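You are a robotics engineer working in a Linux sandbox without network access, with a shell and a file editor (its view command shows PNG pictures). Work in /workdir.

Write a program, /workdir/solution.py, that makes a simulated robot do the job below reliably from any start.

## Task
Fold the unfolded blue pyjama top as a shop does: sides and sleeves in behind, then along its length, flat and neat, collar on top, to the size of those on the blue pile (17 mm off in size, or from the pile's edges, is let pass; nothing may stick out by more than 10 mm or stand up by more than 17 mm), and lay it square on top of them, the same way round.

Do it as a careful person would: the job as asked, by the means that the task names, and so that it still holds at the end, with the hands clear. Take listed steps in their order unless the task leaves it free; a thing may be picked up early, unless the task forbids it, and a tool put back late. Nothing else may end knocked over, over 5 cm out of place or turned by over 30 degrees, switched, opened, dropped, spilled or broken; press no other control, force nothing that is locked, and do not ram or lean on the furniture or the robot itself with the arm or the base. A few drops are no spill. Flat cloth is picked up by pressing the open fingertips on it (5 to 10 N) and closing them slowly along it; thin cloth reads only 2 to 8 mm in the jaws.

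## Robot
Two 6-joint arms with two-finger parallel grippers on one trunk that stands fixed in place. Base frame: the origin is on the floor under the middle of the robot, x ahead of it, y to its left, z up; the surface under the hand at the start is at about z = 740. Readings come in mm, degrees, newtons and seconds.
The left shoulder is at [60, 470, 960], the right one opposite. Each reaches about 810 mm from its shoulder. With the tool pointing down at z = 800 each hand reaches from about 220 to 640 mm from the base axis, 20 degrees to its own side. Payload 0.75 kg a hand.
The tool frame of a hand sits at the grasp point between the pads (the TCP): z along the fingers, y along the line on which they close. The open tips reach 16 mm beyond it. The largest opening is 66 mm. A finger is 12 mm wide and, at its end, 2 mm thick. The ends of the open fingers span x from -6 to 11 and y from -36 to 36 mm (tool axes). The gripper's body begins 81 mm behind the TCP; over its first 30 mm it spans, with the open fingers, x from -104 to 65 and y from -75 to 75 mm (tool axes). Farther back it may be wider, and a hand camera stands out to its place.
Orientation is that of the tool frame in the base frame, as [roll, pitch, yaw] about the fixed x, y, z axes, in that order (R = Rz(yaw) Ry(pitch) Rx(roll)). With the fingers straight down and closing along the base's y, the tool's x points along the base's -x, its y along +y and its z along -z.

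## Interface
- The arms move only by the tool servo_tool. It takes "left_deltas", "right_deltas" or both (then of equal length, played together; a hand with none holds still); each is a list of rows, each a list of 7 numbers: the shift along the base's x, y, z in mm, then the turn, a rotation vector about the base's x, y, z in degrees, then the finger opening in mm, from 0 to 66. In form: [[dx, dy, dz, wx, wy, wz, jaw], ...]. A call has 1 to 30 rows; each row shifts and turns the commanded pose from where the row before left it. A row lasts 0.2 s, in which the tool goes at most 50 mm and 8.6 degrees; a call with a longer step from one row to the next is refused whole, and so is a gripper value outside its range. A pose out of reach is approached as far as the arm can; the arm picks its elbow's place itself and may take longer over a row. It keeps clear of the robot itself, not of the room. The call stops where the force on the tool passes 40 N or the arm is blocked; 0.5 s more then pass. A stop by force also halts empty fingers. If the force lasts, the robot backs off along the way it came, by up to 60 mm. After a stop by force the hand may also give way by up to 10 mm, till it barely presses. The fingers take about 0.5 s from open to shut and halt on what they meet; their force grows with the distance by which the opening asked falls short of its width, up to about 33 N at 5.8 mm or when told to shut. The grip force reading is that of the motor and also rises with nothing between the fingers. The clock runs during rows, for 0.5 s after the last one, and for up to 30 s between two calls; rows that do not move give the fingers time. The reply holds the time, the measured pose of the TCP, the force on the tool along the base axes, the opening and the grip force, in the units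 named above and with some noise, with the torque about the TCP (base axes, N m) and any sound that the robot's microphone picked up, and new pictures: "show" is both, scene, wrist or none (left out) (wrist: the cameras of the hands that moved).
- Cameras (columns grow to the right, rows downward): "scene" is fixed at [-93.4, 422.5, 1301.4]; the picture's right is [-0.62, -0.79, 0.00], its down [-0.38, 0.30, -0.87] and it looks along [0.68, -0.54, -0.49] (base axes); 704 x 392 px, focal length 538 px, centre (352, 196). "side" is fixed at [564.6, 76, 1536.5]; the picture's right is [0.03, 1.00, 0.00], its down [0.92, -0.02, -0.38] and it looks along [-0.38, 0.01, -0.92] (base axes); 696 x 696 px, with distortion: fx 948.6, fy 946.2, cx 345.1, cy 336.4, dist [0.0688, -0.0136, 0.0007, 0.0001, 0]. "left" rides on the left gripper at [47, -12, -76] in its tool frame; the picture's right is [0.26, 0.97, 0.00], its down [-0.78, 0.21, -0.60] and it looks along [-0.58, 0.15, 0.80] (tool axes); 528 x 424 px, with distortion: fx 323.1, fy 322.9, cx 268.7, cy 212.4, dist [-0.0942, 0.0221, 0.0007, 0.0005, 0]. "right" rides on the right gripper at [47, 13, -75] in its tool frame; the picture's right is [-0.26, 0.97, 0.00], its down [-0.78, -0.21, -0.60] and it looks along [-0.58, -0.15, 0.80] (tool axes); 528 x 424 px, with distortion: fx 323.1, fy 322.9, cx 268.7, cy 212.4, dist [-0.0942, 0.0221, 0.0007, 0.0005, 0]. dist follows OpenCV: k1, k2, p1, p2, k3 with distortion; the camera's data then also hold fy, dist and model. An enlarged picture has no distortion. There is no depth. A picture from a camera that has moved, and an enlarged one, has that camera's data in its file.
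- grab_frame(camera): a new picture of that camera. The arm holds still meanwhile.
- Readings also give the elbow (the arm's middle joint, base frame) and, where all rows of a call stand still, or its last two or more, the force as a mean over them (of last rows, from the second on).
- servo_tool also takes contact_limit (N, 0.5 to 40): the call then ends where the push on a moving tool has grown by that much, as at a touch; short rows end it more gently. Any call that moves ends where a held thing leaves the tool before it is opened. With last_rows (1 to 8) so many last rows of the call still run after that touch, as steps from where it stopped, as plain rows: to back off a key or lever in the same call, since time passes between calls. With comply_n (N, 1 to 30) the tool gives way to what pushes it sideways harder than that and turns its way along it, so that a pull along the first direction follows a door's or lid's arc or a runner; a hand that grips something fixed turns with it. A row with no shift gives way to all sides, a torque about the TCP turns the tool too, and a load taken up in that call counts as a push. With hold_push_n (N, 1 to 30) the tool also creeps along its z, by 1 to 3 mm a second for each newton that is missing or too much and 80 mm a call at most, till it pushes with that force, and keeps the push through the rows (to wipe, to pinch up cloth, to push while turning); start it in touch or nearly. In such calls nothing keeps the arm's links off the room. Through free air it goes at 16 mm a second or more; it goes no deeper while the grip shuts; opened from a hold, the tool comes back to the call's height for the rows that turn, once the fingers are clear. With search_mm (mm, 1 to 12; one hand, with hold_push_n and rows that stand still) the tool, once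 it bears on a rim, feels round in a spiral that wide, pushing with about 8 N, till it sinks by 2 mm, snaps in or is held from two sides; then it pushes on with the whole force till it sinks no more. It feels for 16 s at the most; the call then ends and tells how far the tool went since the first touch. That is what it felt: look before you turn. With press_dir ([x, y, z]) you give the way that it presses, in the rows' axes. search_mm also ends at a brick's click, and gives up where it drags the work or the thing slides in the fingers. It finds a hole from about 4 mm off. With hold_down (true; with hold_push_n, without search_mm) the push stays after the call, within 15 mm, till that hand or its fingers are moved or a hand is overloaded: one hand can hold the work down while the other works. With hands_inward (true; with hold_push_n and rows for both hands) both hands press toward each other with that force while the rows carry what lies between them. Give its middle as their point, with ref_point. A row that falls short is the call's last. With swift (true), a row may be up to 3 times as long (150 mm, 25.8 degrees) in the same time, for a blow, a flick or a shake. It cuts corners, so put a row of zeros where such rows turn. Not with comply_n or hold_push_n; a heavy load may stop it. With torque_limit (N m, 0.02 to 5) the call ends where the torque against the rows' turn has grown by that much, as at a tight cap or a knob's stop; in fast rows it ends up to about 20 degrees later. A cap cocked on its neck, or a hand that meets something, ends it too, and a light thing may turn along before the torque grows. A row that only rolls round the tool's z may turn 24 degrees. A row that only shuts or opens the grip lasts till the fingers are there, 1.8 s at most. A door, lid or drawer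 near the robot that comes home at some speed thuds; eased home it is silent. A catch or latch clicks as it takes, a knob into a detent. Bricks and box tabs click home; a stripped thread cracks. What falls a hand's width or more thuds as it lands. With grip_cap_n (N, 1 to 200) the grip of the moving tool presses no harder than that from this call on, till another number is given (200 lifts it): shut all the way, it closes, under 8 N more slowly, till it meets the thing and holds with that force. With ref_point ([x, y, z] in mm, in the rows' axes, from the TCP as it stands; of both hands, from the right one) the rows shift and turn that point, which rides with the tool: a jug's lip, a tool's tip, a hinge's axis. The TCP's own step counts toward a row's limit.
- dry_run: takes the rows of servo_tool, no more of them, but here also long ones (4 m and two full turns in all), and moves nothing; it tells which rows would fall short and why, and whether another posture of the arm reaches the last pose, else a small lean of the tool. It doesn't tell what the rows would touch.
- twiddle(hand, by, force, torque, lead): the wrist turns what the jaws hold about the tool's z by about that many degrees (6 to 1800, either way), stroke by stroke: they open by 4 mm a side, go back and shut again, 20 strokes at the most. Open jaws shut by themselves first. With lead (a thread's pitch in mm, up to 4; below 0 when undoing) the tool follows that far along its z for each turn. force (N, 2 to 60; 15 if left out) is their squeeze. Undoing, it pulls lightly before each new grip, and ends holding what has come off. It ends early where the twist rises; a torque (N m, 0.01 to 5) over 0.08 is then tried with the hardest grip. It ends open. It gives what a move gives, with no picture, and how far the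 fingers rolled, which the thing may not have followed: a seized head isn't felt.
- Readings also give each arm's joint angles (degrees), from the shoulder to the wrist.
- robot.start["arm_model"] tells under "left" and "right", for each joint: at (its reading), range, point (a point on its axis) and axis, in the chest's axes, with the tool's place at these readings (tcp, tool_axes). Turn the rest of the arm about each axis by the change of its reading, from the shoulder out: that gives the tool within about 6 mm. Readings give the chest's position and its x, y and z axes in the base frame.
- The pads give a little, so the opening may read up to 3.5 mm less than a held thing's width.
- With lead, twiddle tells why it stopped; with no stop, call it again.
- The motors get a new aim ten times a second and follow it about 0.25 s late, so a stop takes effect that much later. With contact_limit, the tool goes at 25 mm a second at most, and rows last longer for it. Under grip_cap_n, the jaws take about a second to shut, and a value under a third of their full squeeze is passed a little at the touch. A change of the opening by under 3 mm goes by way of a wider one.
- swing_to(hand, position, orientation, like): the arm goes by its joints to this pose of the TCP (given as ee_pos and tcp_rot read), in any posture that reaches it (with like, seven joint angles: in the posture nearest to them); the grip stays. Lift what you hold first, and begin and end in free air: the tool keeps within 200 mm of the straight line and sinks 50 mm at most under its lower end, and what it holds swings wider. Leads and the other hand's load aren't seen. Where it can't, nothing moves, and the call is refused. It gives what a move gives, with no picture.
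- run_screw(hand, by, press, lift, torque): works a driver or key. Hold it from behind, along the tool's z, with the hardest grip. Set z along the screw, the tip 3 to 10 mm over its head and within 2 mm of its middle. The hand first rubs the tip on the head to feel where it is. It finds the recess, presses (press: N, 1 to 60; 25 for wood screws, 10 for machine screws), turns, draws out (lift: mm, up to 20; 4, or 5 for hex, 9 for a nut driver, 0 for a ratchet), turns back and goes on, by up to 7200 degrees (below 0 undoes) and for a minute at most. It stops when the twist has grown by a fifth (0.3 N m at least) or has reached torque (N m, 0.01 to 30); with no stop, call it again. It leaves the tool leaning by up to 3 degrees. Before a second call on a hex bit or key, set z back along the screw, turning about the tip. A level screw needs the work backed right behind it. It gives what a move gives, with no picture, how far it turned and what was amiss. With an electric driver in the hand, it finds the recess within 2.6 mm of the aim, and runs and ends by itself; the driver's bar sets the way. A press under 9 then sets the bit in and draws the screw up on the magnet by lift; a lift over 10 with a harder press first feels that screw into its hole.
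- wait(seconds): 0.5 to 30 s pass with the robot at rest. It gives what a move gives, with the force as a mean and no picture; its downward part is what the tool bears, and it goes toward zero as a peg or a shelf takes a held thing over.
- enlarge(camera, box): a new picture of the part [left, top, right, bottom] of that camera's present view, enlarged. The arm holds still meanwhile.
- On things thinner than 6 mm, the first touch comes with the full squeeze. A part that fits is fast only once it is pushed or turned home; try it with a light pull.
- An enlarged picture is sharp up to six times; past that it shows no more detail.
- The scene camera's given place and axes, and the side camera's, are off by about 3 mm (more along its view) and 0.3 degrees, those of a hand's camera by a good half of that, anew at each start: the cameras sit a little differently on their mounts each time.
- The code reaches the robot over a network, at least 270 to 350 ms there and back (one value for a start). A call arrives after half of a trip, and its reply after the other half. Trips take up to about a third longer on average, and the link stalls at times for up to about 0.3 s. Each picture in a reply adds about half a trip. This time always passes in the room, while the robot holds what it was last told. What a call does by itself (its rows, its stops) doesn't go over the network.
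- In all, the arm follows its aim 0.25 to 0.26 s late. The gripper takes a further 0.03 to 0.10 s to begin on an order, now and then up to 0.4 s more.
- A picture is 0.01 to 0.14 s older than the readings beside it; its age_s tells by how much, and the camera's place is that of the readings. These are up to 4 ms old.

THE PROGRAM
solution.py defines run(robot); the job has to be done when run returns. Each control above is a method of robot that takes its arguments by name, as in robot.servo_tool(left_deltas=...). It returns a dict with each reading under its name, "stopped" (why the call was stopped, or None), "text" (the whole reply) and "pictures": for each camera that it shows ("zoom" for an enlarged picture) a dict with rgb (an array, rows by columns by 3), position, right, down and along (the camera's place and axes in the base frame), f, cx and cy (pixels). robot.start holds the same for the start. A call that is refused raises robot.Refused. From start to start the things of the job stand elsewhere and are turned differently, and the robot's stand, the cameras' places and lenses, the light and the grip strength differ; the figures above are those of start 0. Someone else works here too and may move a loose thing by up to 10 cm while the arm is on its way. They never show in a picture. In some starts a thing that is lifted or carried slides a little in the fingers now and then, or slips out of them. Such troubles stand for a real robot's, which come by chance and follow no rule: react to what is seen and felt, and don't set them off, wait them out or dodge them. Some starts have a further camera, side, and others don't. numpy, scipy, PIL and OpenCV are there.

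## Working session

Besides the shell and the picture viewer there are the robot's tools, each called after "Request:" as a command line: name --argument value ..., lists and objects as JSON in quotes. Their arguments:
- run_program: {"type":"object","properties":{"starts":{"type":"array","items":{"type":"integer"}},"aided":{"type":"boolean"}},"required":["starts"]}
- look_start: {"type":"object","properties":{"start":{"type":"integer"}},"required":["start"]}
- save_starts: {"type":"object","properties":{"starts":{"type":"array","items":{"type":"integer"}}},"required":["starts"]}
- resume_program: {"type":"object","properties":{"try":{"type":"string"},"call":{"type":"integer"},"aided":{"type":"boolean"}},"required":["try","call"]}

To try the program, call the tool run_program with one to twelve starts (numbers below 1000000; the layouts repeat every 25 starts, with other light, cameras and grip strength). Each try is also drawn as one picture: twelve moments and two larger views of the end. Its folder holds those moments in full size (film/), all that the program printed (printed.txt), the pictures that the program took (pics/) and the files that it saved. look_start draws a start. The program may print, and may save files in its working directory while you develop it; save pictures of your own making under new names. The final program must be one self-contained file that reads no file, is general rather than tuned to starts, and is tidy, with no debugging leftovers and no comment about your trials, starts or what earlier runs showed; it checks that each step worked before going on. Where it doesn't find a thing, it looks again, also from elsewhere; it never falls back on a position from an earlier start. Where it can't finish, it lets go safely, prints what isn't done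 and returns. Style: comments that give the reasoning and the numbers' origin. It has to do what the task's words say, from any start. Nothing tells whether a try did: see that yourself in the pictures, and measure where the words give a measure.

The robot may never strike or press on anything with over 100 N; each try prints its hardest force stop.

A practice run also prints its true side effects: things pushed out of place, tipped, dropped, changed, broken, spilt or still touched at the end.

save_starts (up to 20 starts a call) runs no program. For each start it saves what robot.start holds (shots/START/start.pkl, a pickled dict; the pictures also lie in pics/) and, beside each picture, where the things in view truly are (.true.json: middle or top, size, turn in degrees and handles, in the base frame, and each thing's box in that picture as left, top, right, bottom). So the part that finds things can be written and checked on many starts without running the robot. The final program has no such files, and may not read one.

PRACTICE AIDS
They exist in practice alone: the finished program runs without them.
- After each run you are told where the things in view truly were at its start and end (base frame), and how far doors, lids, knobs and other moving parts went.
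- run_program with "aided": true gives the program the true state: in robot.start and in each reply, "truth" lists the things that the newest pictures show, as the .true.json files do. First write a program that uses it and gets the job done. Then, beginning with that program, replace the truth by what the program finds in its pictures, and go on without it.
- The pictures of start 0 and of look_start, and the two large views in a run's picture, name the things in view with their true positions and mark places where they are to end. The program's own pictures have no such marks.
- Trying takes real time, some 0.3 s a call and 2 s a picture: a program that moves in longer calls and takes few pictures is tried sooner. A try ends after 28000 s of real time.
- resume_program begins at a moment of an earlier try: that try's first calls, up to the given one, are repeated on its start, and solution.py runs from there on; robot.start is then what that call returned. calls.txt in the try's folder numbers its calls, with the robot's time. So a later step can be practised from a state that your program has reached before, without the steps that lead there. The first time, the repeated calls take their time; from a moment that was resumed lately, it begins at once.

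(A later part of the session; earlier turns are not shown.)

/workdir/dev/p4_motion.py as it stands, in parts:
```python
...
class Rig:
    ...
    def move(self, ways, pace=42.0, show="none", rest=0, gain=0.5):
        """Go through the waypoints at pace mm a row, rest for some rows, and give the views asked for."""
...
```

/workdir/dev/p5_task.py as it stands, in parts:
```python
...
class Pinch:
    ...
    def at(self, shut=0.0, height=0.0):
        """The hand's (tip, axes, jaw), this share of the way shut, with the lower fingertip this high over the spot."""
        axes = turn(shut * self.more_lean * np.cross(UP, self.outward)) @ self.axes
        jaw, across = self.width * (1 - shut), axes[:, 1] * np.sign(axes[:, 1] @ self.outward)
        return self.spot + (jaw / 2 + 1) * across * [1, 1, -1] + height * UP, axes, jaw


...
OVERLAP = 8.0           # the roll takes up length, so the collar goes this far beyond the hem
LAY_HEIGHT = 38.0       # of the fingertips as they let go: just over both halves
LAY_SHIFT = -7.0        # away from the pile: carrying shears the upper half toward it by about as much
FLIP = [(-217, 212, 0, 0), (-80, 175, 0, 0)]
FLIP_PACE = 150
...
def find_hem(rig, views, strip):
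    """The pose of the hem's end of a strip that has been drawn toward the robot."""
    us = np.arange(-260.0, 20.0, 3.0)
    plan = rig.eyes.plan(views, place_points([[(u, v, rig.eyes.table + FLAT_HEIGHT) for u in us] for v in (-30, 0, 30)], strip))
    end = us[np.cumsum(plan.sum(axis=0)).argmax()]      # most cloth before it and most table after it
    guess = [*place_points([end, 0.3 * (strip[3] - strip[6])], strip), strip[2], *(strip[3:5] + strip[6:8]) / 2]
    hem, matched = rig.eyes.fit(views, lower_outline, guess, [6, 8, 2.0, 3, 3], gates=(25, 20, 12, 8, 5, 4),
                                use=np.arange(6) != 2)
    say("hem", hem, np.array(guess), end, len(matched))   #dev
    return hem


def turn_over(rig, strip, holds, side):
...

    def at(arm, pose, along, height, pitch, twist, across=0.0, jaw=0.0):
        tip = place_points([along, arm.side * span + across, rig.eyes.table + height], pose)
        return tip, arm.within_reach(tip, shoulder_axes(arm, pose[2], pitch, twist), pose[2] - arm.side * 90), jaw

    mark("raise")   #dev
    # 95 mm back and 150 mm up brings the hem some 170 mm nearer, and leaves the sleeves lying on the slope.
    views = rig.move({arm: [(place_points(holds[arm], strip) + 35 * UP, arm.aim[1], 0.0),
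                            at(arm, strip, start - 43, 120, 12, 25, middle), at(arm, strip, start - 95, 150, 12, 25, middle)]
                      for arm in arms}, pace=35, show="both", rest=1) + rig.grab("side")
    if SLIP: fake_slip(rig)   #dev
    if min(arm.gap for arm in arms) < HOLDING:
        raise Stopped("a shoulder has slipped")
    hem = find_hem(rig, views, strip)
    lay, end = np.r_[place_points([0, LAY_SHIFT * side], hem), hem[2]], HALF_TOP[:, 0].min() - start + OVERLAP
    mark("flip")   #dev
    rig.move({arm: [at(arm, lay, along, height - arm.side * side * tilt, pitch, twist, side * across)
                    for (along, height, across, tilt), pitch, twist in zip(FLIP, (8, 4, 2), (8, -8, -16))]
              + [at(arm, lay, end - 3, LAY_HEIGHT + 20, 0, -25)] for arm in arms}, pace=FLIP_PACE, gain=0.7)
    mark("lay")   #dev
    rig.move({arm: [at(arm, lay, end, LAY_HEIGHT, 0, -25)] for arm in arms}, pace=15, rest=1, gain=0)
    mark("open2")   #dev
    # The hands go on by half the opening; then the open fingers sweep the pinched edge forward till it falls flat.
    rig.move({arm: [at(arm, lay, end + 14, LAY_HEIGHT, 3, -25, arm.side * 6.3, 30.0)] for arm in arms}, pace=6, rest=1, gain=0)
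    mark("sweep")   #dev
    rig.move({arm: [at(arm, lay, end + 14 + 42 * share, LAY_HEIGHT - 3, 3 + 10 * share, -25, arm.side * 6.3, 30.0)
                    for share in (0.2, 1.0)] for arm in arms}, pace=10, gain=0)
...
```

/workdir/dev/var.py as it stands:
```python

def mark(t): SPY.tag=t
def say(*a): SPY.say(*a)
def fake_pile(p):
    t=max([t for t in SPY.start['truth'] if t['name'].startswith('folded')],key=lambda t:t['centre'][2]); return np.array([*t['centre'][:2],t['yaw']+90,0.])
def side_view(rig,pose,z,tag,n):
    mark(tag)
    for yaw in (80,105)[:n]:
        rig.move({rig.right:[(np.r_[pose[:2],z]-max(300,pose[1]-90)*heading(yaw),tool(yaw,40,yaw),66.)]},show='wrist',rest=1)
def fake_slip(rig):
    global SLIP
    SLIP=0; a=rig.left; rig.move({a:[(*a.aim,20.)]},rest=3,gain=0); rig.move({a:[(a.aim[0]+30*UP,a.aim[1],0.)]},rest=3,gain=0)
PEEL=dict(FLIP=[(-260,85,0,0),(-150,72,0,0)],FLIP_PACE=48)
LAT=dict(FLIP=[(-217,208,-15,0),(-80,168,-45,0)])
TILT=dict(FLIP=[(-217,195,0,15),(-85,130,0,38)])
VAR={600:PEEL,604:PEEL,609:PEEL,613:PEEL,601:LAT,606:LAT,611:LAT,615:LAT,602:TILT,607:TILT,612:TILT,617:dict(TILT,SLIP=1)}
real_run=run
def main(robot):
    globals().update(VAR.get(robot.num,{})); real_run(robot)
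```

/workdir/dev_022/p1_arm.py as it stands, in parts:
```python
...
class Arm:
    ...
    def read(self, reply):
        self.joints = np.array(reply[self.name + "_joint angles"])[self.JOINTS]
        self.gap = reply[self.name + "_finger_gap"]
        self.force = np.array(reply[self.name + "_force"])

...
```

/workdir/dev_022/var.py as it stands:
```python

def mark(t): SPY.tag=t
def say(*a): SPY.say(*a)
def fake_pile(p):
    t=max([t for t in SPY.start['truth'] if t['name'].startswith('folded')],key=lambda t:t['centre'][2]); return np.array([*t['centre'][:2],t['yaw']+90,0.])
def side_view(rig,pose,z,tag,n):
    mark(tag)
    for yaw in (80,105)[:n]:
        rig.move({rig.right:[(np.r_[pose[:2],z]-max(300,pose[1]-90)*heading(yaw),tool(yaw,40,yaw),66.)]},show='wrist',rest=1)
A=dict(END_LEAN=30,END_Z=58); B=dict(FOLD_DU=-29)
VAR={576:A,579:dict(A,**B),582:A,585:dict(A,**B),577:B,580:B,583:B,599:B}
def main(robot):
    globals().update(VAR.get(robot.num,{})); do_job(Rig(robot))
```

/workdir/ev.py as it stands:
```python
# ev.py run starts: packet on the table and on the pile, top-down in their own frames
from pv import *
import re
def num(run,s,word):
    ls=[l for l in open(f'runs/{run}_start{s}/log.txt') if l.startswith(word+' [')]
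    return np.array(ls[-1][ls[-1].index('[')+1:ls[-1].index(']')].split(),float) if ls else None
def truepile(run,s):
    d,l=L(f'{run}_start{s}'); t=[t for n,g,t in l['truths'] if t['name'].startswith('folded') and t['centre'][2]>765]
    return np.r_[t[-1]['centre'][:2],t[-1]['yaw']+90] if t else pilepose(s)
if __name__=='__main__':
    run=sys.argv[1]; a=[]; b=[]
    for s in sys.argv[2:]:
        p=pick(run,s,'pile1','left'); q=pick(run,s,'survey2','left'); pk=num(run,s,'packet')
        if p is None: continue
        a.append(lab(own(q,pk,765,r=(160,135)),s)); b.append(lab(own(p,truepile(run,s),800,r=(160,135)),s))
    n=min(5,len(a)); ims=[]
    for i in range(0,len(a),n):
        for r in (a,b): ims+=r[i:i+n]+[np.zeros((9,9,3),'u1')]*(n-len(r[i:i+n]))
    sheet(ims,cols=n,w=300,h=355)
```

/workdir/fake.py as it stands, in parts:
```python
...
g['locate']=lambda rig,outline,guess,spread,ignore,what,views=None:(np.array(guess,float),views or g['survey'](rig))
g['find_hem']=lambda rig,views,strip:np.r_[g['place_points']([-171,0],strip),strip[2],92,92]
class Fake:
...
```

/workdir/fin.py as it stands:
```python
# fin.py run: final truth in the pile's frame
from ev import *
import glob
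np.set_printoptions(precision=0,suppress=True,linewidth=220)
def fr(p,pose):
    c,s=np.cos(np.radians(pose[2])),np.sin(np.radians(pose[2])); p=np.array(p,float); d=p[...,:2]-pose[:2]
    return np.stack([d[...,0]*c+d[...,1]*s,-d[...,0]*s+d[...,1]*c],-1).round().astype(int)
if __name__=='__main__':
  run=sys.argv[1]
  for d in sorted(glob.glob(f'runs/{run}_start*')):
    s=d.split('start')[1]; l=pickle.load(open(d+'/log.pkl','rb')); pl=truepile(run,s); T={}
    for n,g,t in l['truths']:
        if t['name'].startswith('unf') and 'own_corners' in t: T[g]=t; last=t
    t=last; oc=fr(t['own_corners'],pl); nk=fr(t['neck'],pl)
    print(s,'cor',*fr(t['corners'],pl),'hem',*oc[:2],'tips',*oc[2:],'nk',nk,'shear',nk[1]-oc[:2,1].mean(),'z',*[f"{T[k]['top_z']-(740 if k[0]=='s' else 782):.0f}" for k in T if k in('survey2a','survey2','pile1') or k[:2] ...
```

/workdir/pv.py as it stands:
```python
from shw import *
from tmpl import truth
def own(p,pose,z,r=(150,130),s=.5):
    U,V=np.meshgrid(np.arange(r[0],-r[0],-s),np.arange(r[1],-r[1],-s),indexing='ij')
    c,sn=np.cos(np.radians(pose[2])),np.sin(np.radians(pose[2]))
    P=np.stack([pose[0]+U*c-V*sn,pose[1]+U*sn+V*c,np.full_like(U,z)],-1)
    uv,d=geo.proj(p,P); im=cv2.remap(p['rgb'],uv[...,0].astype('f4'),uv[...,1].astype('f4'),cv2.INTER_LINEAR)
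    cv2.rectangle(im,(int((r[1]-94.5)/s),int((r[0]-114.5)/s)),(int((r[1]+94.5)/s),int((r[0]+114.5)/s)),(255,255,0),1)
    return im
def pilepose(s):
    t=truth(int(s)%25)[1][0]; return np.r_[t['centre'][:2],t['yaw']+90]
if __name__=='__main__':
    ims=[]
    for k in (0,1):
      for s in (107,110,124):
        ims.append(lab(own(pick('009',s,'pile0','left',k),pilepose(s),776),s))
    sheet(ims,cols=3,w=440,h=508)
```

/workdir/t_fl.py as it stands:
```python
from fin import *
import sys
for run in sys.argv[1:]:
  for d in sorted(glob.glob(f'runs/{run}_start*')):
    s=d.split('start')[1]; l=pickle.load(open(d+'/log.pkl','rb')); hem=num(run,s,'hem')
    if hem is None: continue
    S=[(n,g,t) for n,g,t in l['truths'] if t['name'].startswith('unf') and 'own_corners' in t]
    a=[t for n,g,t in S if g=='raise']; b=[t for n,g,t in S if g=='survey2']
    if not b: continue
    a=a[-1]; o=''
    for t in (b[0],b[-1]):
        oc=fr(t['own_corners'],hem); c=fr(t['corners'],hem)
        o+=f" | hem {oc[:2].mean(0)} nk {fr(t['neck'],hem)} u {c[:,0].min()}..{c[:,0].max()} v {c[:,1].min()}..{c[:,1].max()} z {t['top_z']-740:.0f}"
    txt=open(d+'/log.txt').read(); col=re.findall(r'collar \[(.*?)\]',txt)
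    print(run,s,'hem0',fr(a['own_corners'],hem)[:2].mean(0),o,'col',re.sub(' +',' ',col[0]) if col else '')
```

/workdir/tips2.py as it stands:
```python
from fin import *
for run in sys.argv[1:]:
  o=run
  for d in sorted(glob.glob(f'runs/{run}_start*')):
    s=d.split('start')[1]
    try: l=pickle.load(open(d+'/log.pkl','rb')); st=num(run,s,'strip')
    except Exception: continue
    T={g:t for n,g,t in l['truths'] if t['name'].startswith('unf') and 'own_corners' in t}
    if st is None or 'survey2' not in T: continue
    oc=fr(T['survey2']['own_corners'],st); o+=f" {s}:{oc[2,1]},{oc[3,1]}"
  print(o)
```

View /workdir/pics/a.png

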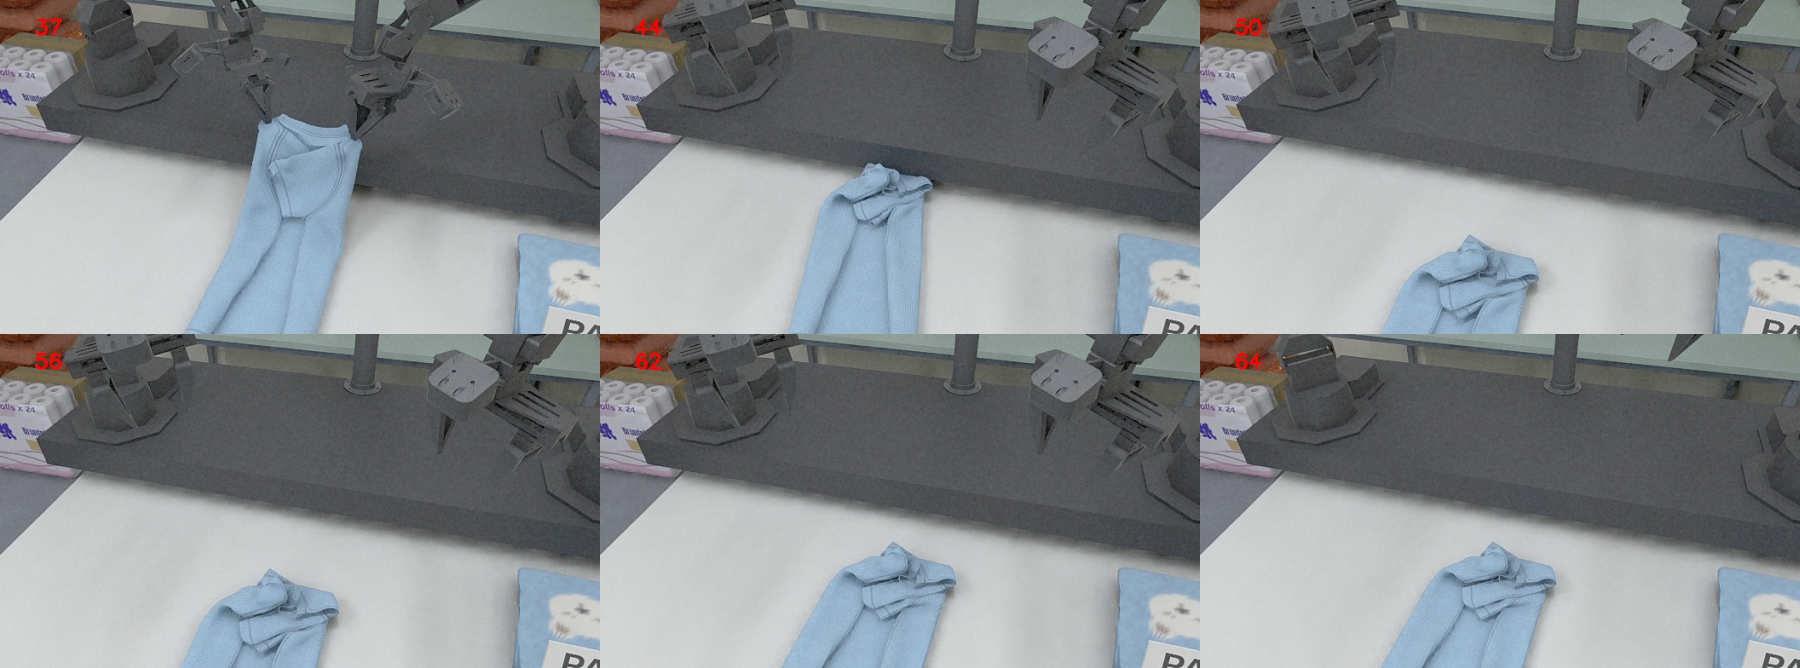

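```bash
cd /workdir && cp -r dev dev_023 && python3 - <<'E'
s=open('dev/p5_task.py').read()
s=s.replace('''                            at(arm, strip, start - 43, 120, 12, 25, middle), at(arm, strip, start - 95, 150, 12, 25, middle)]
''','''                            at(arm, strip, start - 43, 120, 12, 25, middle),
                            at(arm, strip, DRAWN_X - strip[0], 160, 12, 25, middle)]
''')
s=s.replace('''    rig.move({arm: [at(arm, lay, along, height - arm.side * side * tilt, pitch, twist, side * across)
                    for (along, height, across, tilt), pitch, twist in zip(FLIP, (8, 4, 2), (8, -8, -16))]
''','''    rig.move({arm: [at(arm, lay, along, height, pitch, twist)
                    for (along, height), pitch, twist in zip(FLIP, (8, 4, 2), (8, -8, -20))]
''')
s=s.replace("FLIP = [(-217, 212, 0, 0), (-80, 175, 0, 0)]","DRAWN_X = 185.0\nFLIP = [(-260, 90), (-150, 95), (-50, 95)]")
s=s.replace("LAY_SHIFT = -7.0 ","LAY_SHIFT = -2.0 ")
s=s.replace("us = np.arange(-260.0, 20.0, 3.0)","us = np.arange(-290.0, 20.0, 3.0)")
open('dev/p5_task.py','w').write(s)
v=open('dev/var.py').read()
v=v[:v.index('PEEL=')]+'''A=dict(FLIP=[(-260,85),(-150,72)],FLIP_PACE=48,OVERLAP=48)
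B=dict(FLIP=[(-260,90),(-150,95),(-50,95)],FLIP_PACE=48,OVERLAP=30)
C=dict(B,FLIP_PACE=140)
D=dict(FLIP=[(-270,115),(-150,120),(-45,110)],FLIP_PACE=140,OVERLAP=28)
VAR={s:v for v,ss in ((A,(625,629,634)),(B,(638,626,631)),(C,(636,640,627)),(D,(632,637,642))) for s in ss}
'''+v[v.index('real_run=run'):]
open('dev/var.py','w').write(v)
f=open('fake.py').read().replace("[-171,0],strip","[507-strip[0],0],strip"); open('fake.py','w').write(f)
E
./mk.sh p5_task var; for s in 625 638 636 632; do echo $s; python3 fake.py $s | cut -c1-200 | head -8; done
```

```text
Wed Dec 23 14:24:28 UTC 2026
625
Not done: laying the top square on the pile (the top does not lie neatly on the pile).
638
Not done: laying the top square on the pile (the top does not lie neatly on the pile).
636
Not done: laying the top square on the pile (the top does not lie neatly on the pile).
632
Not done: laying the top square on the pile (the top does not lie neatly on the pile).
```

Request:
run_program --starts '[625,629,634,638,626,631,636,640,627,632,637,642]' --aided true

```text
start 625: the program ran to its end; ended at 163 s after 68 calls; force stops 0; side effects: none; picture: runs/024_start625/film.png
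truly, at the start (base frame, mm): unfolded blue pyjama top middle [436.0, 49.0, 742.0], its own corners (two of the hem, then the upper outer ends) [[648.0, 240.0, 742.0], [684.0, -91.0, 742.0], [349.0, -214.0, 743.0], [295.0, 288.0, 743.0]], the middle of its top edge [234.0, 27.0, 742.0], 100% lying open; folded blue pyjama top middle [361.0, 475.0, 771.0], turned -84.0 degrees; folded blue pyjama top middle [361.0, 482.0, 750.0], turned -87.0 degrees
truly, at the end (base frame, mm): unfolded blue pyjama top middle [344.0, 470.0, 794.0], its own corners (two of the hem, then the upper outer ends) [[436.0, 542.0, 786.0], [440.0, 395.0, 787.0], [368.0, 525.0, 796.0], [358.0, 420.0, 788.0]], the middle of its top edge [450.0, 473.0, 786.0], 27% lying open; folded blue pyjama top middle [361.0, 475.0, 771.0], turned -84.0 degrees; folded blue pyjama top middle [361.0, 482.0, 750.0], turned -87.0 degrees; parcel leaflet middle [642.0, 520.0, 873.0], turned 90.0 degrees
truly, parts that move: small brown box back top flap turns from 90 (shut) to 0 (open) degrees: 0 at the start, 0 to 0 on the way, 0 at the end; small brown box right top flap turns from 90 (shut) to 0 (open) degrees: -0 at the start, -0 to -0 on the way, -0 at the end; small brown box back wall turns from 90 (shut) to 0 (open) degrees: 178 at the start, 178 to 178 on the way, 178 at the end; small brown box front top flap turns from 90 (shut) to 0 (open) degrees: 0 at the start, 0 to 0 on the way, 0 at the end; small brown box left top flap turns from 90 (shut) to 0 (open) degrees: 0 at the start, 0 to 0 on the way, 0 at the end; small brown box left wall turns from 90 (shut) to 0 (open) degrees: 2 at the start, 2 to 2 on the way, 2 at the end; small brown box back bottom flap turns from 90 (shut) to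 0 (open) degrees: 0 at the start, 0 to 0 on the way, 0 at the end
The folded top lies on the pile: it measures 217 by 188 mm, its edges within 8 mm of the pile's.

start 629: the program ran to its end; ended at 161 s after 68 calls; force stops 0; side effects: none; picture: runs/024_start629/film.png
truly, at the start (base frame, mm): unfolded blue pyjama top middle [414.0, -56.0, 742.0], its own corners (two of the hem, then the upper outer ends) [[601.0, 160.0, 742.0], [678.0, -164.0, 742.0], [362.0, -327.0, 743.0], [244.0, 163.0, 742.0]], the middle of its top edge [217.0, -103.0, 742.0], 100% lying open; folded blue pyjama top middle [335.0, 398.0, 771.0], turned -77.0 degrees; folded blue pyjama top middle [334.0, 407.0, 750.0], turned -80.0 degrees
truly, at the end (base frame, mm): unfolded blue pyjama top middle [328.0, 398.0, 795.0], its own corners (two of the hem, then the upper outer ends) [[397.0, 492.0, 787.0], [443.0, 348.0, 787.0], [339.0, 457.0, 798.0], [351.0, 357.0, 787.0]], the middle of its top edge [430.0, 427.0, 785.0], 27% lying open; folded blue pyjama top middle [335.0, 398.0, 771.0], turned -77.0 degrees; folded blue pyjama top middle [334.0, 407.0, 750.0], turned -80.0 degrees; parcel leaflet middle [591.0, 470.0, 873.0], turned 90.0 degrees
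truly, parts that move: small brown box front top flap turns from 90 (shut) to 0 (open) degrees: 0 at the start, 0 to 0 on the way, 0 at the end; small brown box left top flap turns from 90 (shut) to 0 (open) degrees: 0 at the start, 0 to 0 on the way, 0 at the end; small brown box back top flap turns from 90 (shut) to 0 (open) degrees: 0 at the start, 0 to 0 on the way, 0 at the end; small brown box right top flap turns from 90 (shut) to 0 (open) degrees: -0 at the start, -0 to -0 on the way, -0 at the end; small brown box back wall turns from 90 (shut) to 0 (open) degrees: 178 at the start, 178 to 178 on the way, 178 at the end; small brown box left wall turns from 90 (shut) to 0 (open) degrees: 2 at the start, 2 to 2 on the way, 2 at the end; small brown box back bottom flap turns from 90 (shut) to 0 (open) degrees: 0 at the start, 0 to 0 on the way, 0 at the end
The folded top lies on the pile: it measures 224 by 195 mm, its edges within 6 mm of the pile's.

start 634: the program ran to its end; ended at 166 s after 73 calls; force stops 0; side effects: none; picture: runs/024_start634/film.png
truly, at the start (base frame, mm): unfolded blue pyjama top middle [420.0, -13.0, 742.0], its own corners (two of the hem, then the upper outer ends) [[630.0, 180.0, 742.0], [669.0, -151.0, 742.0], [336.0, -277.0, 743.0], [276.0, 224.0, 743.0]], the middle of its top edge [219.0, -37.0, 742.0], 100% lying open; folded blue pyjama top middle [333.0, 405.0, 771.0], turned -71.0 degrees; folded blue pyjama top middle [331.0, 411.0, 750.0], turned -74.0 degrees; parcel leaflet middle [591.0, 470.0, 873.0], turned 90.0 degrees
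truly, at the end (base frame, mm): unfolded blue pyjama top middle [324.0, 385.0, 795.0], its own corners (two of the hem, then the upper outer ends) [[400.0, 459.0, 785.0], [454.0, 335.0, 778.0], [331.0, 444.0, 803.0], [329.0, 363.0, 786.0]], the middle of its top edge [414.0, 412.0, 801.0], 27% lying open; folded blue pyjama top middle [333.0, 405.0, 771.0], turned -71.0 degrees; folded blue pyjama top middle [331.0, 411.0, 750.0], turned -74.0 degrees; parcel leaflet middle [591.0, 470.0, 873.0], turned 90.0 degrees
truly, parts that move: small brown box back top flap turns from 90 (shut) to 0 (open) degrees: 0 at the start, 0 to 0 on the way, 0 at the end; small brown box right top flap turns from 90 (shut) to 0 (open) degrees: -0 at the start, -0 to -0 on the way, -0 at the end; small brown box front top flap turns from 90 (shut) to 0 (open) degrees: 0 at the start, 0 to 0 on the way, 0 at the end; small brown box left top flap turns from 90 (shut) to 0 (open) degrees: 0 at the start, 0 to 0 on the way, 0 at the end; small brown box left wall turns from 90 (shut) to 0 (open) degrees: 2 at the start, 2 to 2 on the way, 2 at the end; small brown box back wall turns from 90 (shut) to 0 (open) degrees: 178 at the start, 178 to 178 on the way, 178 at the end; small brown box back bottom flap turns from 90 (shut) to 0 (open) degrees: 0 at the start, 0 to 0 on the way, 0 at the end; small brown box left bottom flap turns from 90 (shut) to 0 (open) degrees: 0 at the start, 0 to 0 on the way, 0 at the end
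The folded top lies on the pile: it measures 216 by 192 mm, its edges within 12 mm of the pile's.

start 638: the program ran to its end; ended at 183 s after 84 calls; force stops 0; side effects: none; picture: runs/024_start638/film.png
truly, at the start (base frame, mm): unfolded blue pyjama top middle [432.0, -38.0, 742.0], its own corners (two of the hem, then the upper outer ends) [[629.0, 168.0, 742.0], [690.0, -159.0, 742.0], [365.0, -307.0, 743.0], [273.0, 189.0, 743.0]], the middle of its top edge [233.0, -76.0, 742.0], 100% lying open; folded blue pyjama top middle [342.0, 403.0, 771.0], turned -95.0 degrees; folded blue pyjama top middle [340.0, 402.0, 750.0], turned -97.0 degrees
truly, at the end (base frame, mm): unfolded blue pyjama top middle [340.0, 409.0, 795.0], its own corners (two of the hem, then the upper outer ends) [[431.0, 481.0, 789.0], [430.0, 335.0, 787.0], [374.0, 469.0, 799.0], [347.0, 365.0, 792.0]], the middle of its top edge [445.0, 413.0, 789.0], 25% lying open; folded blue pyjama top middle [342.0, 403.0, 771.0], turned -95.0 degrees; folded blue pyjama top middle [340.0, 402.0, 750.0], turned -97.0 degrees; parcel leaflet middle [591.0, 470.0, 873.0], turned 90.0 degrees
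truly, parts that move: small brown box back top flap turns from 90 (shut) to 0 (open) degrees: 0 at the start, 0 to 0 on the way, 0 at the end; small brown box right top flap turns from 90 (shut) to 0 (open) degrees: -0 at the start, -0 to -0 on the way, -0 at the end; small brown box front top flap turns from 90 (shut) to 0 (open) degrees: 0 at the start, 0 to 0 on the way, 0 at the end; small brown box left top flap turns from 90 (shut) to 0 (open) degrees: 0 at the start, 0 to 0 on the way, 0 at the end; small brown box left wall turns from 90 (shut) to 0 (open) degrees: 2 at the start, 2 to 2 on the way, 2 at the end; small brown box back wall turns from 90 (shut) to 0 (open) degrees: 178 at the start, 178 to 178 on the way, 178 at the end; small brown box back bottom flap turns from 90 (shut) to 0 (open) degrees: 0 at the start, 0 to 0 on the way, 0 at the end
The folded top lies on the pile: it measures 223 by 176 mm, its edges within 6 mm of the pile's.

start 626: the program ran to its end; ended at 157 s after 68 calls; force stops 0; side effects: none; picture: runs/024_start626/film.png
truly, at the start (base frame, mm): unfolded blue pyjama top middle [436.0, -69.0, 742.0], its own corners (two of the hem, then the upper outer ends) [[628.0, 142.0, 742.0], [697.0, -184.0, 742.0], [376.0, -339.0, 743.0], [273.0, 154.0, 742.0]], the middle of its top edge [238.0, -110.0, 742.0], 100% lying open; folded blue pyjama top middle [328.0, 397.0, 771.0], turned -67.0 degrees
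truly, at the end (base frame, mm): unfolded blue pyjama top middle [315.0, 394.0, 794.0], its own corners (two of the hem, then the upper outer ends) [[369.0, 491.0, 784.0], [425.0, 346.0, 787.0], [333.0, 457.0, 794.0], [335.0, 368.0, 786.0]], the middle of its top edge [413.0, 434.0, 783.0], 28% lying open; folded blue pyjama top middle [327.0, 398.0, 771.0], turned -67.0 degrees; folded blue pyjama top middle [324.0, 401.0, 750.0], turned -70.0 degrees; parcel leaflet middle [595.0, 420.0, 873.0], turned 91.0 degrees
truly, parts that move: small brown box back top flap turns from 90 (shut) to 0 (open) degrees: 0 at the start, 0 to 0 on the way, 0 at the end; small brown box right top flap turns from 90 (shut) to 0 (open) degrees: -0 at the start, -0 to -0 on the way, -0 at the end; small brown box left top flap turns from 90 (shut) to 0 (open) degrees: 0 at the start, 0 to 0 on the way, 0 at the end; small brown box front top flap turns from 90 (shut) to 0 (open) degrees: 0 at the start, 0 to 0 on the way, 0 at the end; small brown box back wall turns from 90 (shut) to 0 (open) degrees: 178 at the start, 178 to 178 on the way, 178 at the end; small brown box left wall turns from 90 (shut) to 0 (open) degrees: 2 at the start, 2 to 2 on the way, 2 at the end; small brown box back bottom flap turns from 90 (shut) to 0 (open) degrees: 0 at the start, 0 to 0 on the way, 0 at the end
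The folded top lies on the pile: it measures 219 by 196 mm, its edges within 12 mm of the pile's.

start 631: the program ran to its end; ended at 158 s after 68 calls; force stops 0; side effects: none; picture: runs/024_start631/film.png
truly, at the start (base frame, mm): unfolded blue pyjama top middle [432.0, -68.0, 742.0], its own corners (two of the hem, then the upper outer ends) [[645.0, 121.0, 742.0], [679.0, -210.0, 742.0], [343.0, -330.0, 743.0], [292.0, 172.0, 743.0]], the middle of its top edge [230.0, -88.0, 742.0], 100% lying open; folded blue pyjama top middle [356.0, 394.0, 771.0], turned -96.0 degrees; folded blue pyjama top middle [354.0, 392.0, 750.0], turned -99.0 degrees
truly, at the end (base frame, mm): unfolded blue pyjama top middle [341.0, 409.0, 794.0], its own corners (two of the hem, then the upper outer ends) [[433.0, 472.0, 787.0], [423.0, 318.0, 788.0], [379.0, 467.0, 800.0], [356.0, 358.0, 787.0]], the middle of its top edge [452.0, 400.0, 783.0], 28% lying open; folded blue pyjama top middle [356.0, 394.0, 771.0], turned -96.0 degrees; folded blue pyjama top middle [354.0, 392.0, 750.0], turned -99.0 degrees; parcel leaflet middle [641.0, 420.0, 873.0], turned 90.0 degrees
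truly, parts that move: small brown box left top flap turns from 90 (shut) to 0 (open) degrees: 0 at the start, 0 to 0 on the way, 0 at the end; small brown box front top flap turns from 90 (shut) to 0 (open) degrees: 0 at the start, 0 to 0 on the way, 0 at the end; small brown box back top flap turns from 90 (shut) to 0 (open) degrees: 0 at the start, 0 to 0 on the way, 0 at the end; small brown box right top flap turns from 90 (shut) to 0 (open) degrees: -0 at the start, -0 to -0 on the way, -0 at the end; small brown box back wall turns from 90 (shut) to 0 (open) degrees: 178 at the start, 178 to 178 on the way, 178 at the end; small brown box back bottom flap turns from 90 (shut) to 0 (open) degrees: 0 at the start, 0 to 0 on the way, 0 at the end
The folded top lies on the pile: it measures 223 by 193 mm, its edges within 11 mm of the pile's.

start 636: the program ran to its end; ended at 155 s after 68 calls; force stops 0; side effects: none; picture: runs/024_start636/film.png
truly, at the start (base frame, mm): unfolded blue pyjama top middle [457.0, -65.0, 742.0], its own corners (two of the hem, then the upper outer ends) [[678.0, 116.0, 742.0], [698.0, -216.0, 742.0], [358.0, -324.0, 743.0], [327.0, 180.0, 743.0]], the middle of its top edge [254.0, -77.0, 742.0], 100% lying open; folded blue pyjama top middle [358.0, 376.0, 771.0], turned -96.0 degrees; folded blue pyjama top middle [356.0, 374.0, 750.0], turned -99.0 degrees
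truly, at the end (base frame, mm): unfolded blue pyjama top middle [339.0, 377.0, 794.0], its own corners (two of the hem, then the upper outer ends) [[434.0, 438.0, 783.0], [416.0, 289.0, 787.0], [384.0, 416.0, 794.0], [355.0, 341.0, 786.0]], the middle of its top edge [443.0, 363.0, 783.0], 27% lying open; folded blue pyjama top middle [358.0, 376.0, 771.0], turned -96.0 degrees; folded blue pyjama top middle [356.0, 374.0, 750.0], turned -99.0 degrees; parcel leaflet middle [641.0, 420.0, 873.0], turned 90.0 degrees
truly, parts that move: small brown box left top flap turns from 90 (shut) to 0 (open) degrees: 0 at the start, 0 to 0 on the way, 0 at the end; small brown box back top flap turns from 90 (shut) to 0 (open) degrees: 0 at the start, 0 to 0 on the way, 0 at the end; small brown box front top flap turns from 90 (shut) to 0 (open) degrees: 0 at the start, 0 to 0 on the way, 0 at the end; small brown box right top flap turns from 90 (shut) to 0 (open) degrees: -0 at the start, -0 to -0 on the way, -0 at the end; small brown box left wall turns from 90 (shut) to 0 (open) degrees: 2 at the start, 2 to 2 on the way, 2 at the end; small brown box back wall turns from 90 (shut) to 0 (open) degrees: 178 at the start, 178 to 178 on the way, 178 at the end; small brown box back bottom flap turns from 90 (shut) to 0 (open) degrees: 0 at the start, 0 to 0 on the way, 0 at the end; small brown box left bottom flap turns from 90 (shut) to 0 (open) degrees: 0 at the start, 0 to 0 on the way, 0 at the end
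The folded top lies on the pile: it measures 223 by 194 mm, its edges within 8 mm of the pile's.

start 640: the program ran to its end; ended at 156 s after 68 calls; force stops 0; side effects: none; picture: runs/024_start640/film.png
truly, at the start (base frame, mm): unfolded blue pyjama top middle [429.0, -21.0, 742.0], its own corners (two of the hem, then the upper outer ends) [[633.0, 178.0, 742.0], [683.0, -151.0, 742.0], [353.0, -288.0, 743.0], [277.0, 211.0, 743.0]], the middle of its top edge [228.0, -52.0, 742.0], 100% lying open; folded blue pyjama top middle [330.0, 440.0, 771.0], turned -83.0 degrees; folded blue pyjama top middle [330.0, 447.0, 750.0], turned -85.0 degrees
truly, at the end (base frame, mm): unfolded blue pyjama top middle [312.0, 442.0, 794.0], its own corners (two of the hem, then the upper outer ends) [[396.0, 514.0, 787.0], [403.0, 365.0, 787.0], [347.0, 495.0, 796.0], [334.0, 400.0, 787.0]], the middle of its top edge [421.0, 441.0, 784.0], 28% lying open; folded blue pyjama top middle [330.0, 440.0, 771.0], turned -83.0 degrees; folded blue pyjama top middle [330.0, 447.0, 750.0], turned -85.0 degrees; parcel leaflet middle [591.0, 470.0, 873.0], turned 90.0 degrees
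truly, parts that move: small brown box back top flap turns from 90 (shut) to 0 (open) degrees: 0 at the start, 0 to 0 on the way, 0 at the end; small brown box right top flap turns from 90 (shut) to 0 (open) degrees: -0 at the start, -0 to -0 on the way, -0 at the end; small brown box front top flap turns from 90 (shut) to 0 (open) degrees: 0 at the start, 0 to 0 on the way, 0 at the end; small brown box left top flap turns from 90 (shut) to 0 (open) degrees: 0 at the start, 0 to 0 on the way, 0 at the end; small brown box left wall turns from 90 (shut) to 0 (open) degrees: 2 at the start, 2 to 2 on the way, 2 at the end; small brown box back wall turns from 90 (shut) to 0 (open) degrees: 178 at the start, 178 to 178 on the way, 178 at the end; small brown box back bottom flap turns from 90 (shut) to 0 (open) degrees: 0 at the start, 0 to 0 on the way, 0 at the end
The folded top lies on the pile: it measures 222 by 190 mm, its edges within 10 mm of the pile's.

start 627: the program ran to its end; ended at 156 s after 68 calls; force stops 0; side effects: none; picture: runs/024_start627/film.png
truly, at the start (base frame, mm): unfolded blue pyjama top middle [437.0, -27.0, 742.0], its own corners (two of the hem, then the upper outer ends) [[647.0, 166.0, 742.0], [687.0, -164.0, 742.0], [354.0, -291.0, 743.0], [292.0, 210.0, 743.0]], the middle of its top edge [236.0, -52.0, 742.0], 100% lying open; folded blue pyjama top middle [332.0, 406.0, 771.0], turned -115.0 degrees; folded blue pyjama top middle [330.0, 415.0, 750.0], turned -118.0 degrees
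truly, at the end (base frame, mm): unfolded blue pyjama top middle [328.0, 419.0, 794.0], its own corners (two of the hem, then the upper outer ends) [[434.0, 450.0, 787.0], [375.0, 313.0, 788.0], [380.0, 461.0, 800.0], [336.0, 361.0, 790.0]], the middle of its top edge [430.0, 381.0, 783.0], 27% lying open; folded blue pyjama top middle [332.0, 406.0, 771.0], turned -115.0 degrees; folded blue pyjama top middle [330.0, 415.0, 750.0], turned -118.0 degrees; parcel leaflet middle [591.0, 470.0, 873.0], turned 90.0 degrees
truly, parts that move: small brown box back top flap turns from 90 (shut) to 0 (open) degrees: 0 at the start, 0 to 0 on the way, 0 at the end; small brown box right top flap turns from 90 (shut) to 0 (open) degrees: -0 at the start, -0 to -0 on the way, -0 at the end; small brown box front top flap turns from 90 (shut) to 0 (open) degrees: 0 at the start, 0 to 0 on the way, 0 at the end; small brown box left top flap turns from 90 (shut) to 0 (open) degrees: 0 at the start, 0 to 0 on the way, 0 at the end; small brown box left wall turns from 90 (shut) to 0 (open) degrees: 2 at the start, 2 to 2 on the way, 2 at the end; small brown box back wall turns from 90 (shut) to 0 (open) degrees: 178 at the start, 178 to 178 on the way, 178 at the end; small brown box back bottom flap turns from 90 (shut) to 0 (open) degrees: 0 at the start, 0 to 0 on the way, 0 at the end
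The folded top lies on the pile: it measures 221 by 194 mm, its edges within 9 mm of the pile's.

start 632: the program ran to its end; ended at 162 s after 68 calls; force stops 0; side effects: none; picture: runs/024_start632/film.png
truly, at the start (base frame, mm): unfolded blue pyjama top middle [420.0, -24.0, 742.0], its own corners (two of the hem, then the upper outer ends) [[613.0, 186.0, 742.0], [681.0, -140.0, 742.0], [359.0, -295.0, 743.0], [256.0, 200.0, 743.0]], the middle of its top edge [221.0, -65.0, 742.0], 100% lying open; folded blue pyjama top middle [326.0, 400.0, 771.0], turned -75.0 degrees; folded blue pyjama top middle [325.0, 409.0, 750.0], turned -78.0 degrees
truly, at the end (base frame, mm): unfolded blue pyjama top middle [308.0, 392.0, 793.0], its own corners (two of the hem, then the upper outer ends) [[373.0, 489.0, 786.0], [410.0, 333.0, 787.0], [330.0, 448.0, 793.0], [344.0, 379.0, 786.0]], the middle of its top edge [415.0, 426.0, 783.0], 30% lying open; folded blue pyjama top middle [326.0, 400.0, 771.0], turned -75.0 degrees; folded blue pyjama top middle [325.0, 409.0, 750.0], turned -78.0 degrees; parcel leaflet middle [591.0, 470.0, 873.0], turned 90.0 degrees
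truly, parts that move: small brown box back top flap turns from 90 (shut) to 0 (open) degrees: 0 at the start, 0 to 0 on the way, 0 at the end; small brown box right top flap turns from 90 (shut) to 0 (open) degrees: -0 at the start, -0 to -0 on the way, -0 at the end; small brown box front top flap turns from 90 (shut) to 0 (open) degrees: 0 at the start, 0 to 0 on the way, 0 at the end; small brown box left top flap turns from 90 (shut) to 0 (open) degrees: 0 at the start, 0 to 0 on the way, 0 at the end; small brown box left wall turns from 90 (shut) to 0 (open) degrees: 2 at the start, 2 to 2 on the way, 2 at the end; small brown box back wall turns from 90 (shut) to 0 (open) degrees: 178 at the start, 178 to 178 on the way, 178 at the end; small brown box back bottom flap turns from 90 (shut) to 0 (open) degrees: 0 at the start, 0 to 0 on the way, 0 at the end
The folded top lies on the pile: it measures 224 by 200 mm, its edges within 7 mm of the pile's.

start 637: the program ran to its end; ended at 175 s after 77 calls; force stops 0; side effects: none; picture: runs/024_start637/film.png
truly, at the start (base frame, mm): unfolded blue pyjama top middle [409.0, -23.0, 742.0], its own corners (two of the hem, then the upper outer ends) [[626.0, 163.0, 742.0], [654.0, -169.0, 742.0], [315.0, -284.0, 743.0], [273.0, 219.0, 743.0]], the middle of its top edge [207.0, -40.0, 742.0], 100% lying open; folded blue pyjama top middle [327.0, 446.0, 771.0], turned -105.0 degrees; folded blue pyjama top middle [325.0, 448.0, 750.0], turned -107.0 degrees
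truly, at the end (base frame, mm): unfolded blue pyjama top middle [332.0, 452.0, 795.0], its own corners (two of the hem, then the upper outer ends) [[425.0, 500.0, 787.0], [392.0, 365.0, 787.0], [383.0, 485.0, 786.0], [358.0, 388.0, 806.0]], the middle of its top edge [436.0, 424.0, 783.0], 26% lying open; folded blue pyjama top middle [327.0, 446.0, 771.0], turned -105.0 degrees; folded blue pyjama top middle [325.0, 448.0, 750.0], turned -107.0 degrees; parcel leaflet middle [591.0, 470.0, 873.0], turned 90.0 degrees
truly, parts that move: small brown box back top flap turns from 90 (shut) to 0 (open) degrees: 0 at the start, 0 to 0 on the way, 0 at the end; small brown box right top flap turns from 90 (shut) to 0 (open) degrees: -0 at the start, -0 to -0 on the way, -0 at the end; small brown box front top flap turns from 90 (shut) to 0 (open) degrees: 0 at the start, 0 to 0 on the way, 0 at the end; small brown box back wall turns from 90 (shut) to 0 (open) degrees: 178 at the start, 178 to 178 on the way, 178 at the end; small brown box left top flap turns from 90 (shut) to 0 (open) degrees: 0 at the start, 0 to 0 on the way, 0 at the end; small brown box left wall turns from 90 (shut) to 0 (open) degrees: 2 at the start, 2 to 2 on the way, 2 at the end; small brown box back bottom flap turns from 90 (shut) to 0 (open) degrees: 0 at the start, 0 to 0 on the way, 0 at the end
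The folded top lies on the pile: it measures 233 by 182 mm, its edges within 9 mm of the pile's.

start 642: the program ran to its end; ended at 156 s after 68 calls; force stops 0; side effects: none; picture: runs/024_start642/film.png
truly, at the start (base frame, mm): unfolded blue pyjama top middle [423.0, -19.0, 742.0], its own corners (two of the hem, then the upper outer ends) [[626.0, 181.0, 742.0], [677.0, -148.0, 742.0], [348.0, -286.0, 743.0], [271.0, 212.0, 743.0]], the middle of its top edge [223.0, -50.0, 742.0], 100% lying open; folded blue pyjama top middle [336.0, 408.0, 771.0], turned -94.0 degrees; folded blue pyjama top middle [335.0, 408.0, 750.0], turned -96.0 degrees
truly, at the end (base frame, mm): unfolded blue pyjama top middle [337.0, 407.0, 794.0], its own corners (two of the hem, then the upper outer ends) [[414.0, 483.0, 788.0], [420.0, 329.0, 787.0], [373.0, 467.0, 799.0], [364.0, 371.0, 786.0]], the middle of its top edge [449.0, 404.0, 783.0], 27% lying open; folded blue pyjama top middle [336.0, 408.0, 771.0], turned -94.0 degrees; folded blue pyjama top middle [335.0, 408.0, 750.0], turned -96.0 degrees; parcel leaflet middle [591.0, 470.0, 873.0], turned 90.0 degrees
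truly, parts that move: small brown box back top flap turns from 90 (shut) to 0 (open) degrees: 0 at the start, 0 to 0 on the way, 0 at the end; small brown box right top flap turns from 90 (shut) to 0 (open) degrees: -0 at the start, -0 to -0 on the way, -0 at the end; small brown box front top flap turns from 90 (shut) to 0 (open) degrees: 0 at the start, 0 to 0 on the way, 0 at the end; small brown box back wall turns from 90 (shut) to 0 (open) degrees: 178 at the start, 178 to 178 on the way, 178 at the end; small brown box left top flap turns from 90 (shut) to 0 (open) degrees: 0 at the start, 0 to 0 on the way, 0 at the end; small brown box left wall turns from 90 (shut) to 0 (open) degrees: 2 at the start, 2 to 2 on the way, 2 at the end; small brown box back bottom flap turns from 90 (shut) to 0 (open) degrees: 0 at the start, 0 to 0 on the way, 0 at the end
The folded top lies on the pile: it measures 232 by 185 mm, its edges within 8 mm of the pile's.
```

```bash
cd /workdir && python3 st.py 024 | cut -c1-190; python3 fin.py 024; python3 tips2.py 024; python3 t_fl.py 024 | cut -c1-20,78-170; python3 ev.py 024 625 629 634 638 626 && cp pics/a.png pics/a1.png && python3 ev.py 024 636 640 627 632 642 && cp pics/a.png pics/a2.png
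```

```text
625 g 2.2,2.5 3.6,4.0 8.6 7.6 | st [-2 94 88 88 80 83 89] | pk 223x192 nk 13,-4 top 781 | pl [-6 -1 -5 217 188] top 828 0820 1820 2820 pile 0
626 g 2.8,2.4 4.2,4.5 9.4 9.1 | st [0 87 84 89 82 82 91] | pk 222x188 nk 17,1 top 780 | pl [-7 4 -3 219 196] top 825 0819 1819 2815 pile 1
627 g 2.8,2.5 3.4,3.9 9.2 9.0 | st [-1 89 82 88 81 84 91] | pk 222x177 nk 19,1 top 779 | pl [3 6 0 221 194] top 829 0819 1819 2817 pile 0
629 g 2.5,2.0 4.3,4.0 8.2 7.3 | st [-1 85 84 89 96 92 90] | pk 222x186 nk 13,-2 top 781 | pl [-4 0 2 224 195] top 823 0819 1819 2819 pile 0
631 g 1.8,2.7 4.2,3.9 9.0 8.1 | st [-1 87 85 88 92 90 88] | pk 229x183 nk 22,1 top 781 | pl [2 6 -1 223 193] top 827 0818 1815 2815 pile 0
632 g 2.4,2.6 4.0,3.5 7.0 6.8 | st [-2 110 94 91 74 81 91] | pk 225x191 nk 24,-3 top 781 | pl [-2 -2 0 224 200] top 821 0815 1812 2812 pile 0
634 g 2.1,2.5 4.0,3.6 6.1 6.1 | st [-1 99 92 94 82 81 89] | pk 229x190 nk -20,-17 top 781 | pl [-7 -8 -2 216 192] top 827 0826 1822 2818 pile 0
636 g 2.6,2.2 3.5,3.8 8.6 8.3 | st [-1 93 85 90 76 84 92] | pk 222x192 nk 18,-7 top 777 | pl [-2 -2 -2 223 194] top 824 0819 1820 2816 pile 0
637 g 2.6,0.6 3.2 3.5,3.5 7.7 7.7 | st [1 80 82 92 82 83 89] | pk 227x175 nk 28,-7 top 780 | pl [-5 7 2 233 182] top 828 0822 1823 2823 pile 0
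638 g 1.7,2.6 3.3 3.3,3.0 9.2 8.6 | st [-2 83 82 83 74 84 90] | pk 217x173 nk 9,-2 top 782 | pl [-3 5 3 223 176] top 824 0824 1824 2824 pile 0 !! #84 182.8s rt1094 side_view s_pile | r [286.
640 g 2.5,2.5 4.1,3.0 9.4 9.2 | st [0 91 85 89 90 86 91] | pk 221x188 nk 19,-4 top 780 | pl [-6 1 -5 222 190] top 826 0818 1817 2815 pile 0
642 g 1.8,1.8 3.2,4.0 8.4 7.4 | st [0 88 83 90 80 81 86] | pk 231x181 nk 29,-6 top 779 | pl [3 3 4 232 185] top 823 0816 1816 2816 pile 0
625 cor [-120  -88] [  77 -108] [87 73] [-94  96] hem [82 59] [ 70 -88] tips [12 49] [ -9 -54] nk [ 88 -11] shear 3.5 z 41 46 38 38 38 38
626 cor [-113  -88] [  78 -105] [88 90] [-93  97] hem [75 69] [ 70 -86] tips [29 52] [ -4 -31] nk [93  0] shear 8.5 z 40 43 37 37 33 33
627 cor [ 88 -88] [ 87 105] [-103   90] [-102  -83] hem [74 83] [ 78 -66] tips [20 70] [ 23 -39] nk [99 19] shear 10.5 z 39 47 37 37 35 35
629 cor [-103  -93] [101 -93] [93 93] [-97  85] hem [82 78] [ 94 -73] tips [17 57] [  6 -44] nk [99  7] shear 4.5 z 41 41 37 37 37 37
631 cor [ 80 -85] [ 88 102] [-109   96] [-111  -81] hem [68 86] [ 75 -69] tips [15 75] [  4 -36] nk [95 16] shear 7.5 z 41 45 36 33 33 33
632 cor [-117 -102] [ 92 -94] [ 73 107] [-112   86] hem [68 74] [ 64 -86] tips [16 45] [ 12 -25] nk [93  2] shear 8.0 z 41 39 33 30 30 30
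634 cor [-117  -97] [ 100 -117] [69 76] [-96  78] hem [81 29] [  92 -106] tips [11 38] [-17 -38] nk [ 79 -20] shear 18.5 z 41 45 44 40 36 36
636 cor [ 82 -97] [80 88] [-101   96] [-122  -91] hem [69 70] [ 67 -80] tips [22 42] [  1 -35] nk [86 -4] shear 1.0 z 37 42 37 38 34 34
637 cor [109 -72] [ 99 100] [-92  87] [-94 -77] hem [81 78] [ 84 -61] tips [44 52] [ 45 -48] nk [111   7] shear -1.5 z 40 46 40 41 41 41
638 cor [-86 -80] [103 -76] [ 83 104] [-98  82] hem [82 85] [ 94 -60] tips [26 69] [  8 -37] nk [102  19] shear 6.5 z 42 42 42 42 42 42
640 cor [-120  -82] [ 80 -91] [81 92] [-94 104] hem [75 65] [ 63 -83] tips [24 53] [ -1 -40] nk [ 90 -10] shear -1.0 z 40 44 36 35 33 33
642 cor [-96 -95] [114 -80] [95 99] [-90  81] hem [73 80] [ 89 -73] tips [33 61] [ 31 -35] nk [113   4] shear 0.5 z 39 41 34 34 34 34
024 625:44,-57 626:58,-24 627:52,-60 629:49,-51 631:66,-45 632:50,-30 634:42,-26 636:34,-53 637:30,-73 638:55,-50 640:50,-46 642:46,-43
024 625 hem0 [-12.  z 41 | hem [22. -6.] nk [ 36 -10] u -169..31 v -102..86 z 41 col 38.3 -2.4 0.9 95.5
024 626 hem0 [-8. -4 hem [-6. -6.] nk [11 -5] u -193..5 v -96..93 z 40 col  9.1 1.6 0.2 92.8
024 627 hem0 [-14.  9 | hem [-8. -0.] nk [11  1] u -192..11 v -92..85 z 39 col 16.3 2.9 0.7 88.6
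024 629 hem0 [-2.  0| hem [26.  0.] nk [40 -2] u -166..34 v -92..88 z 41 col 34. 2. 2.5 92.2
024 631 hem0 [-4.  6hem [3. 6.] nk [25  7] u -186..22 v -87..92 z 41 col 22.1 0.9 2.8 89.9
024 632 hem0 [-11.  1 | hem [-8.  0.] nk [16 -2] u -195..19 v -98..93 z 41 col 18.1 1.8 1.5 94.7
024 634 hem0 [-5. -941 | hem [58. -4.] nk [ 38 -21] u -151..70 v -101..89 z 41 col 59.6 7.3 1.6 91.1
024 636 hem0 [-16.   37 | hem [-10.   2.] nk [ 9 -5] u -203..9 v -103..93 z 37 col 15.5 -3.4 3.2 99.5
024 637 hem0 [-8. -60 | hem [-4. -4.] nk [ 23 -12] u -187..15 v -92..73 z 40 col 21.3 -2.6 4.8 88.8
024 638 hem0 [-8. -0hem [14. -0.] nk [24 -2] u -179..22 v -88..85 z 42 col  8.4 2.7 1.8 86.1
024 640 hem0 [-10.   | hem [-7.  0.] nk [12 -4] u -191..2 v -93..96 z 40 col 12.7 1.2 0.5 94.5
024 642 hem0 [-12.   z 39 | hem [-10.  -8.] nk [ 18 -15] u -197..12 v -95..85 z 39 col 19. -0.8 1.7 91. 
```

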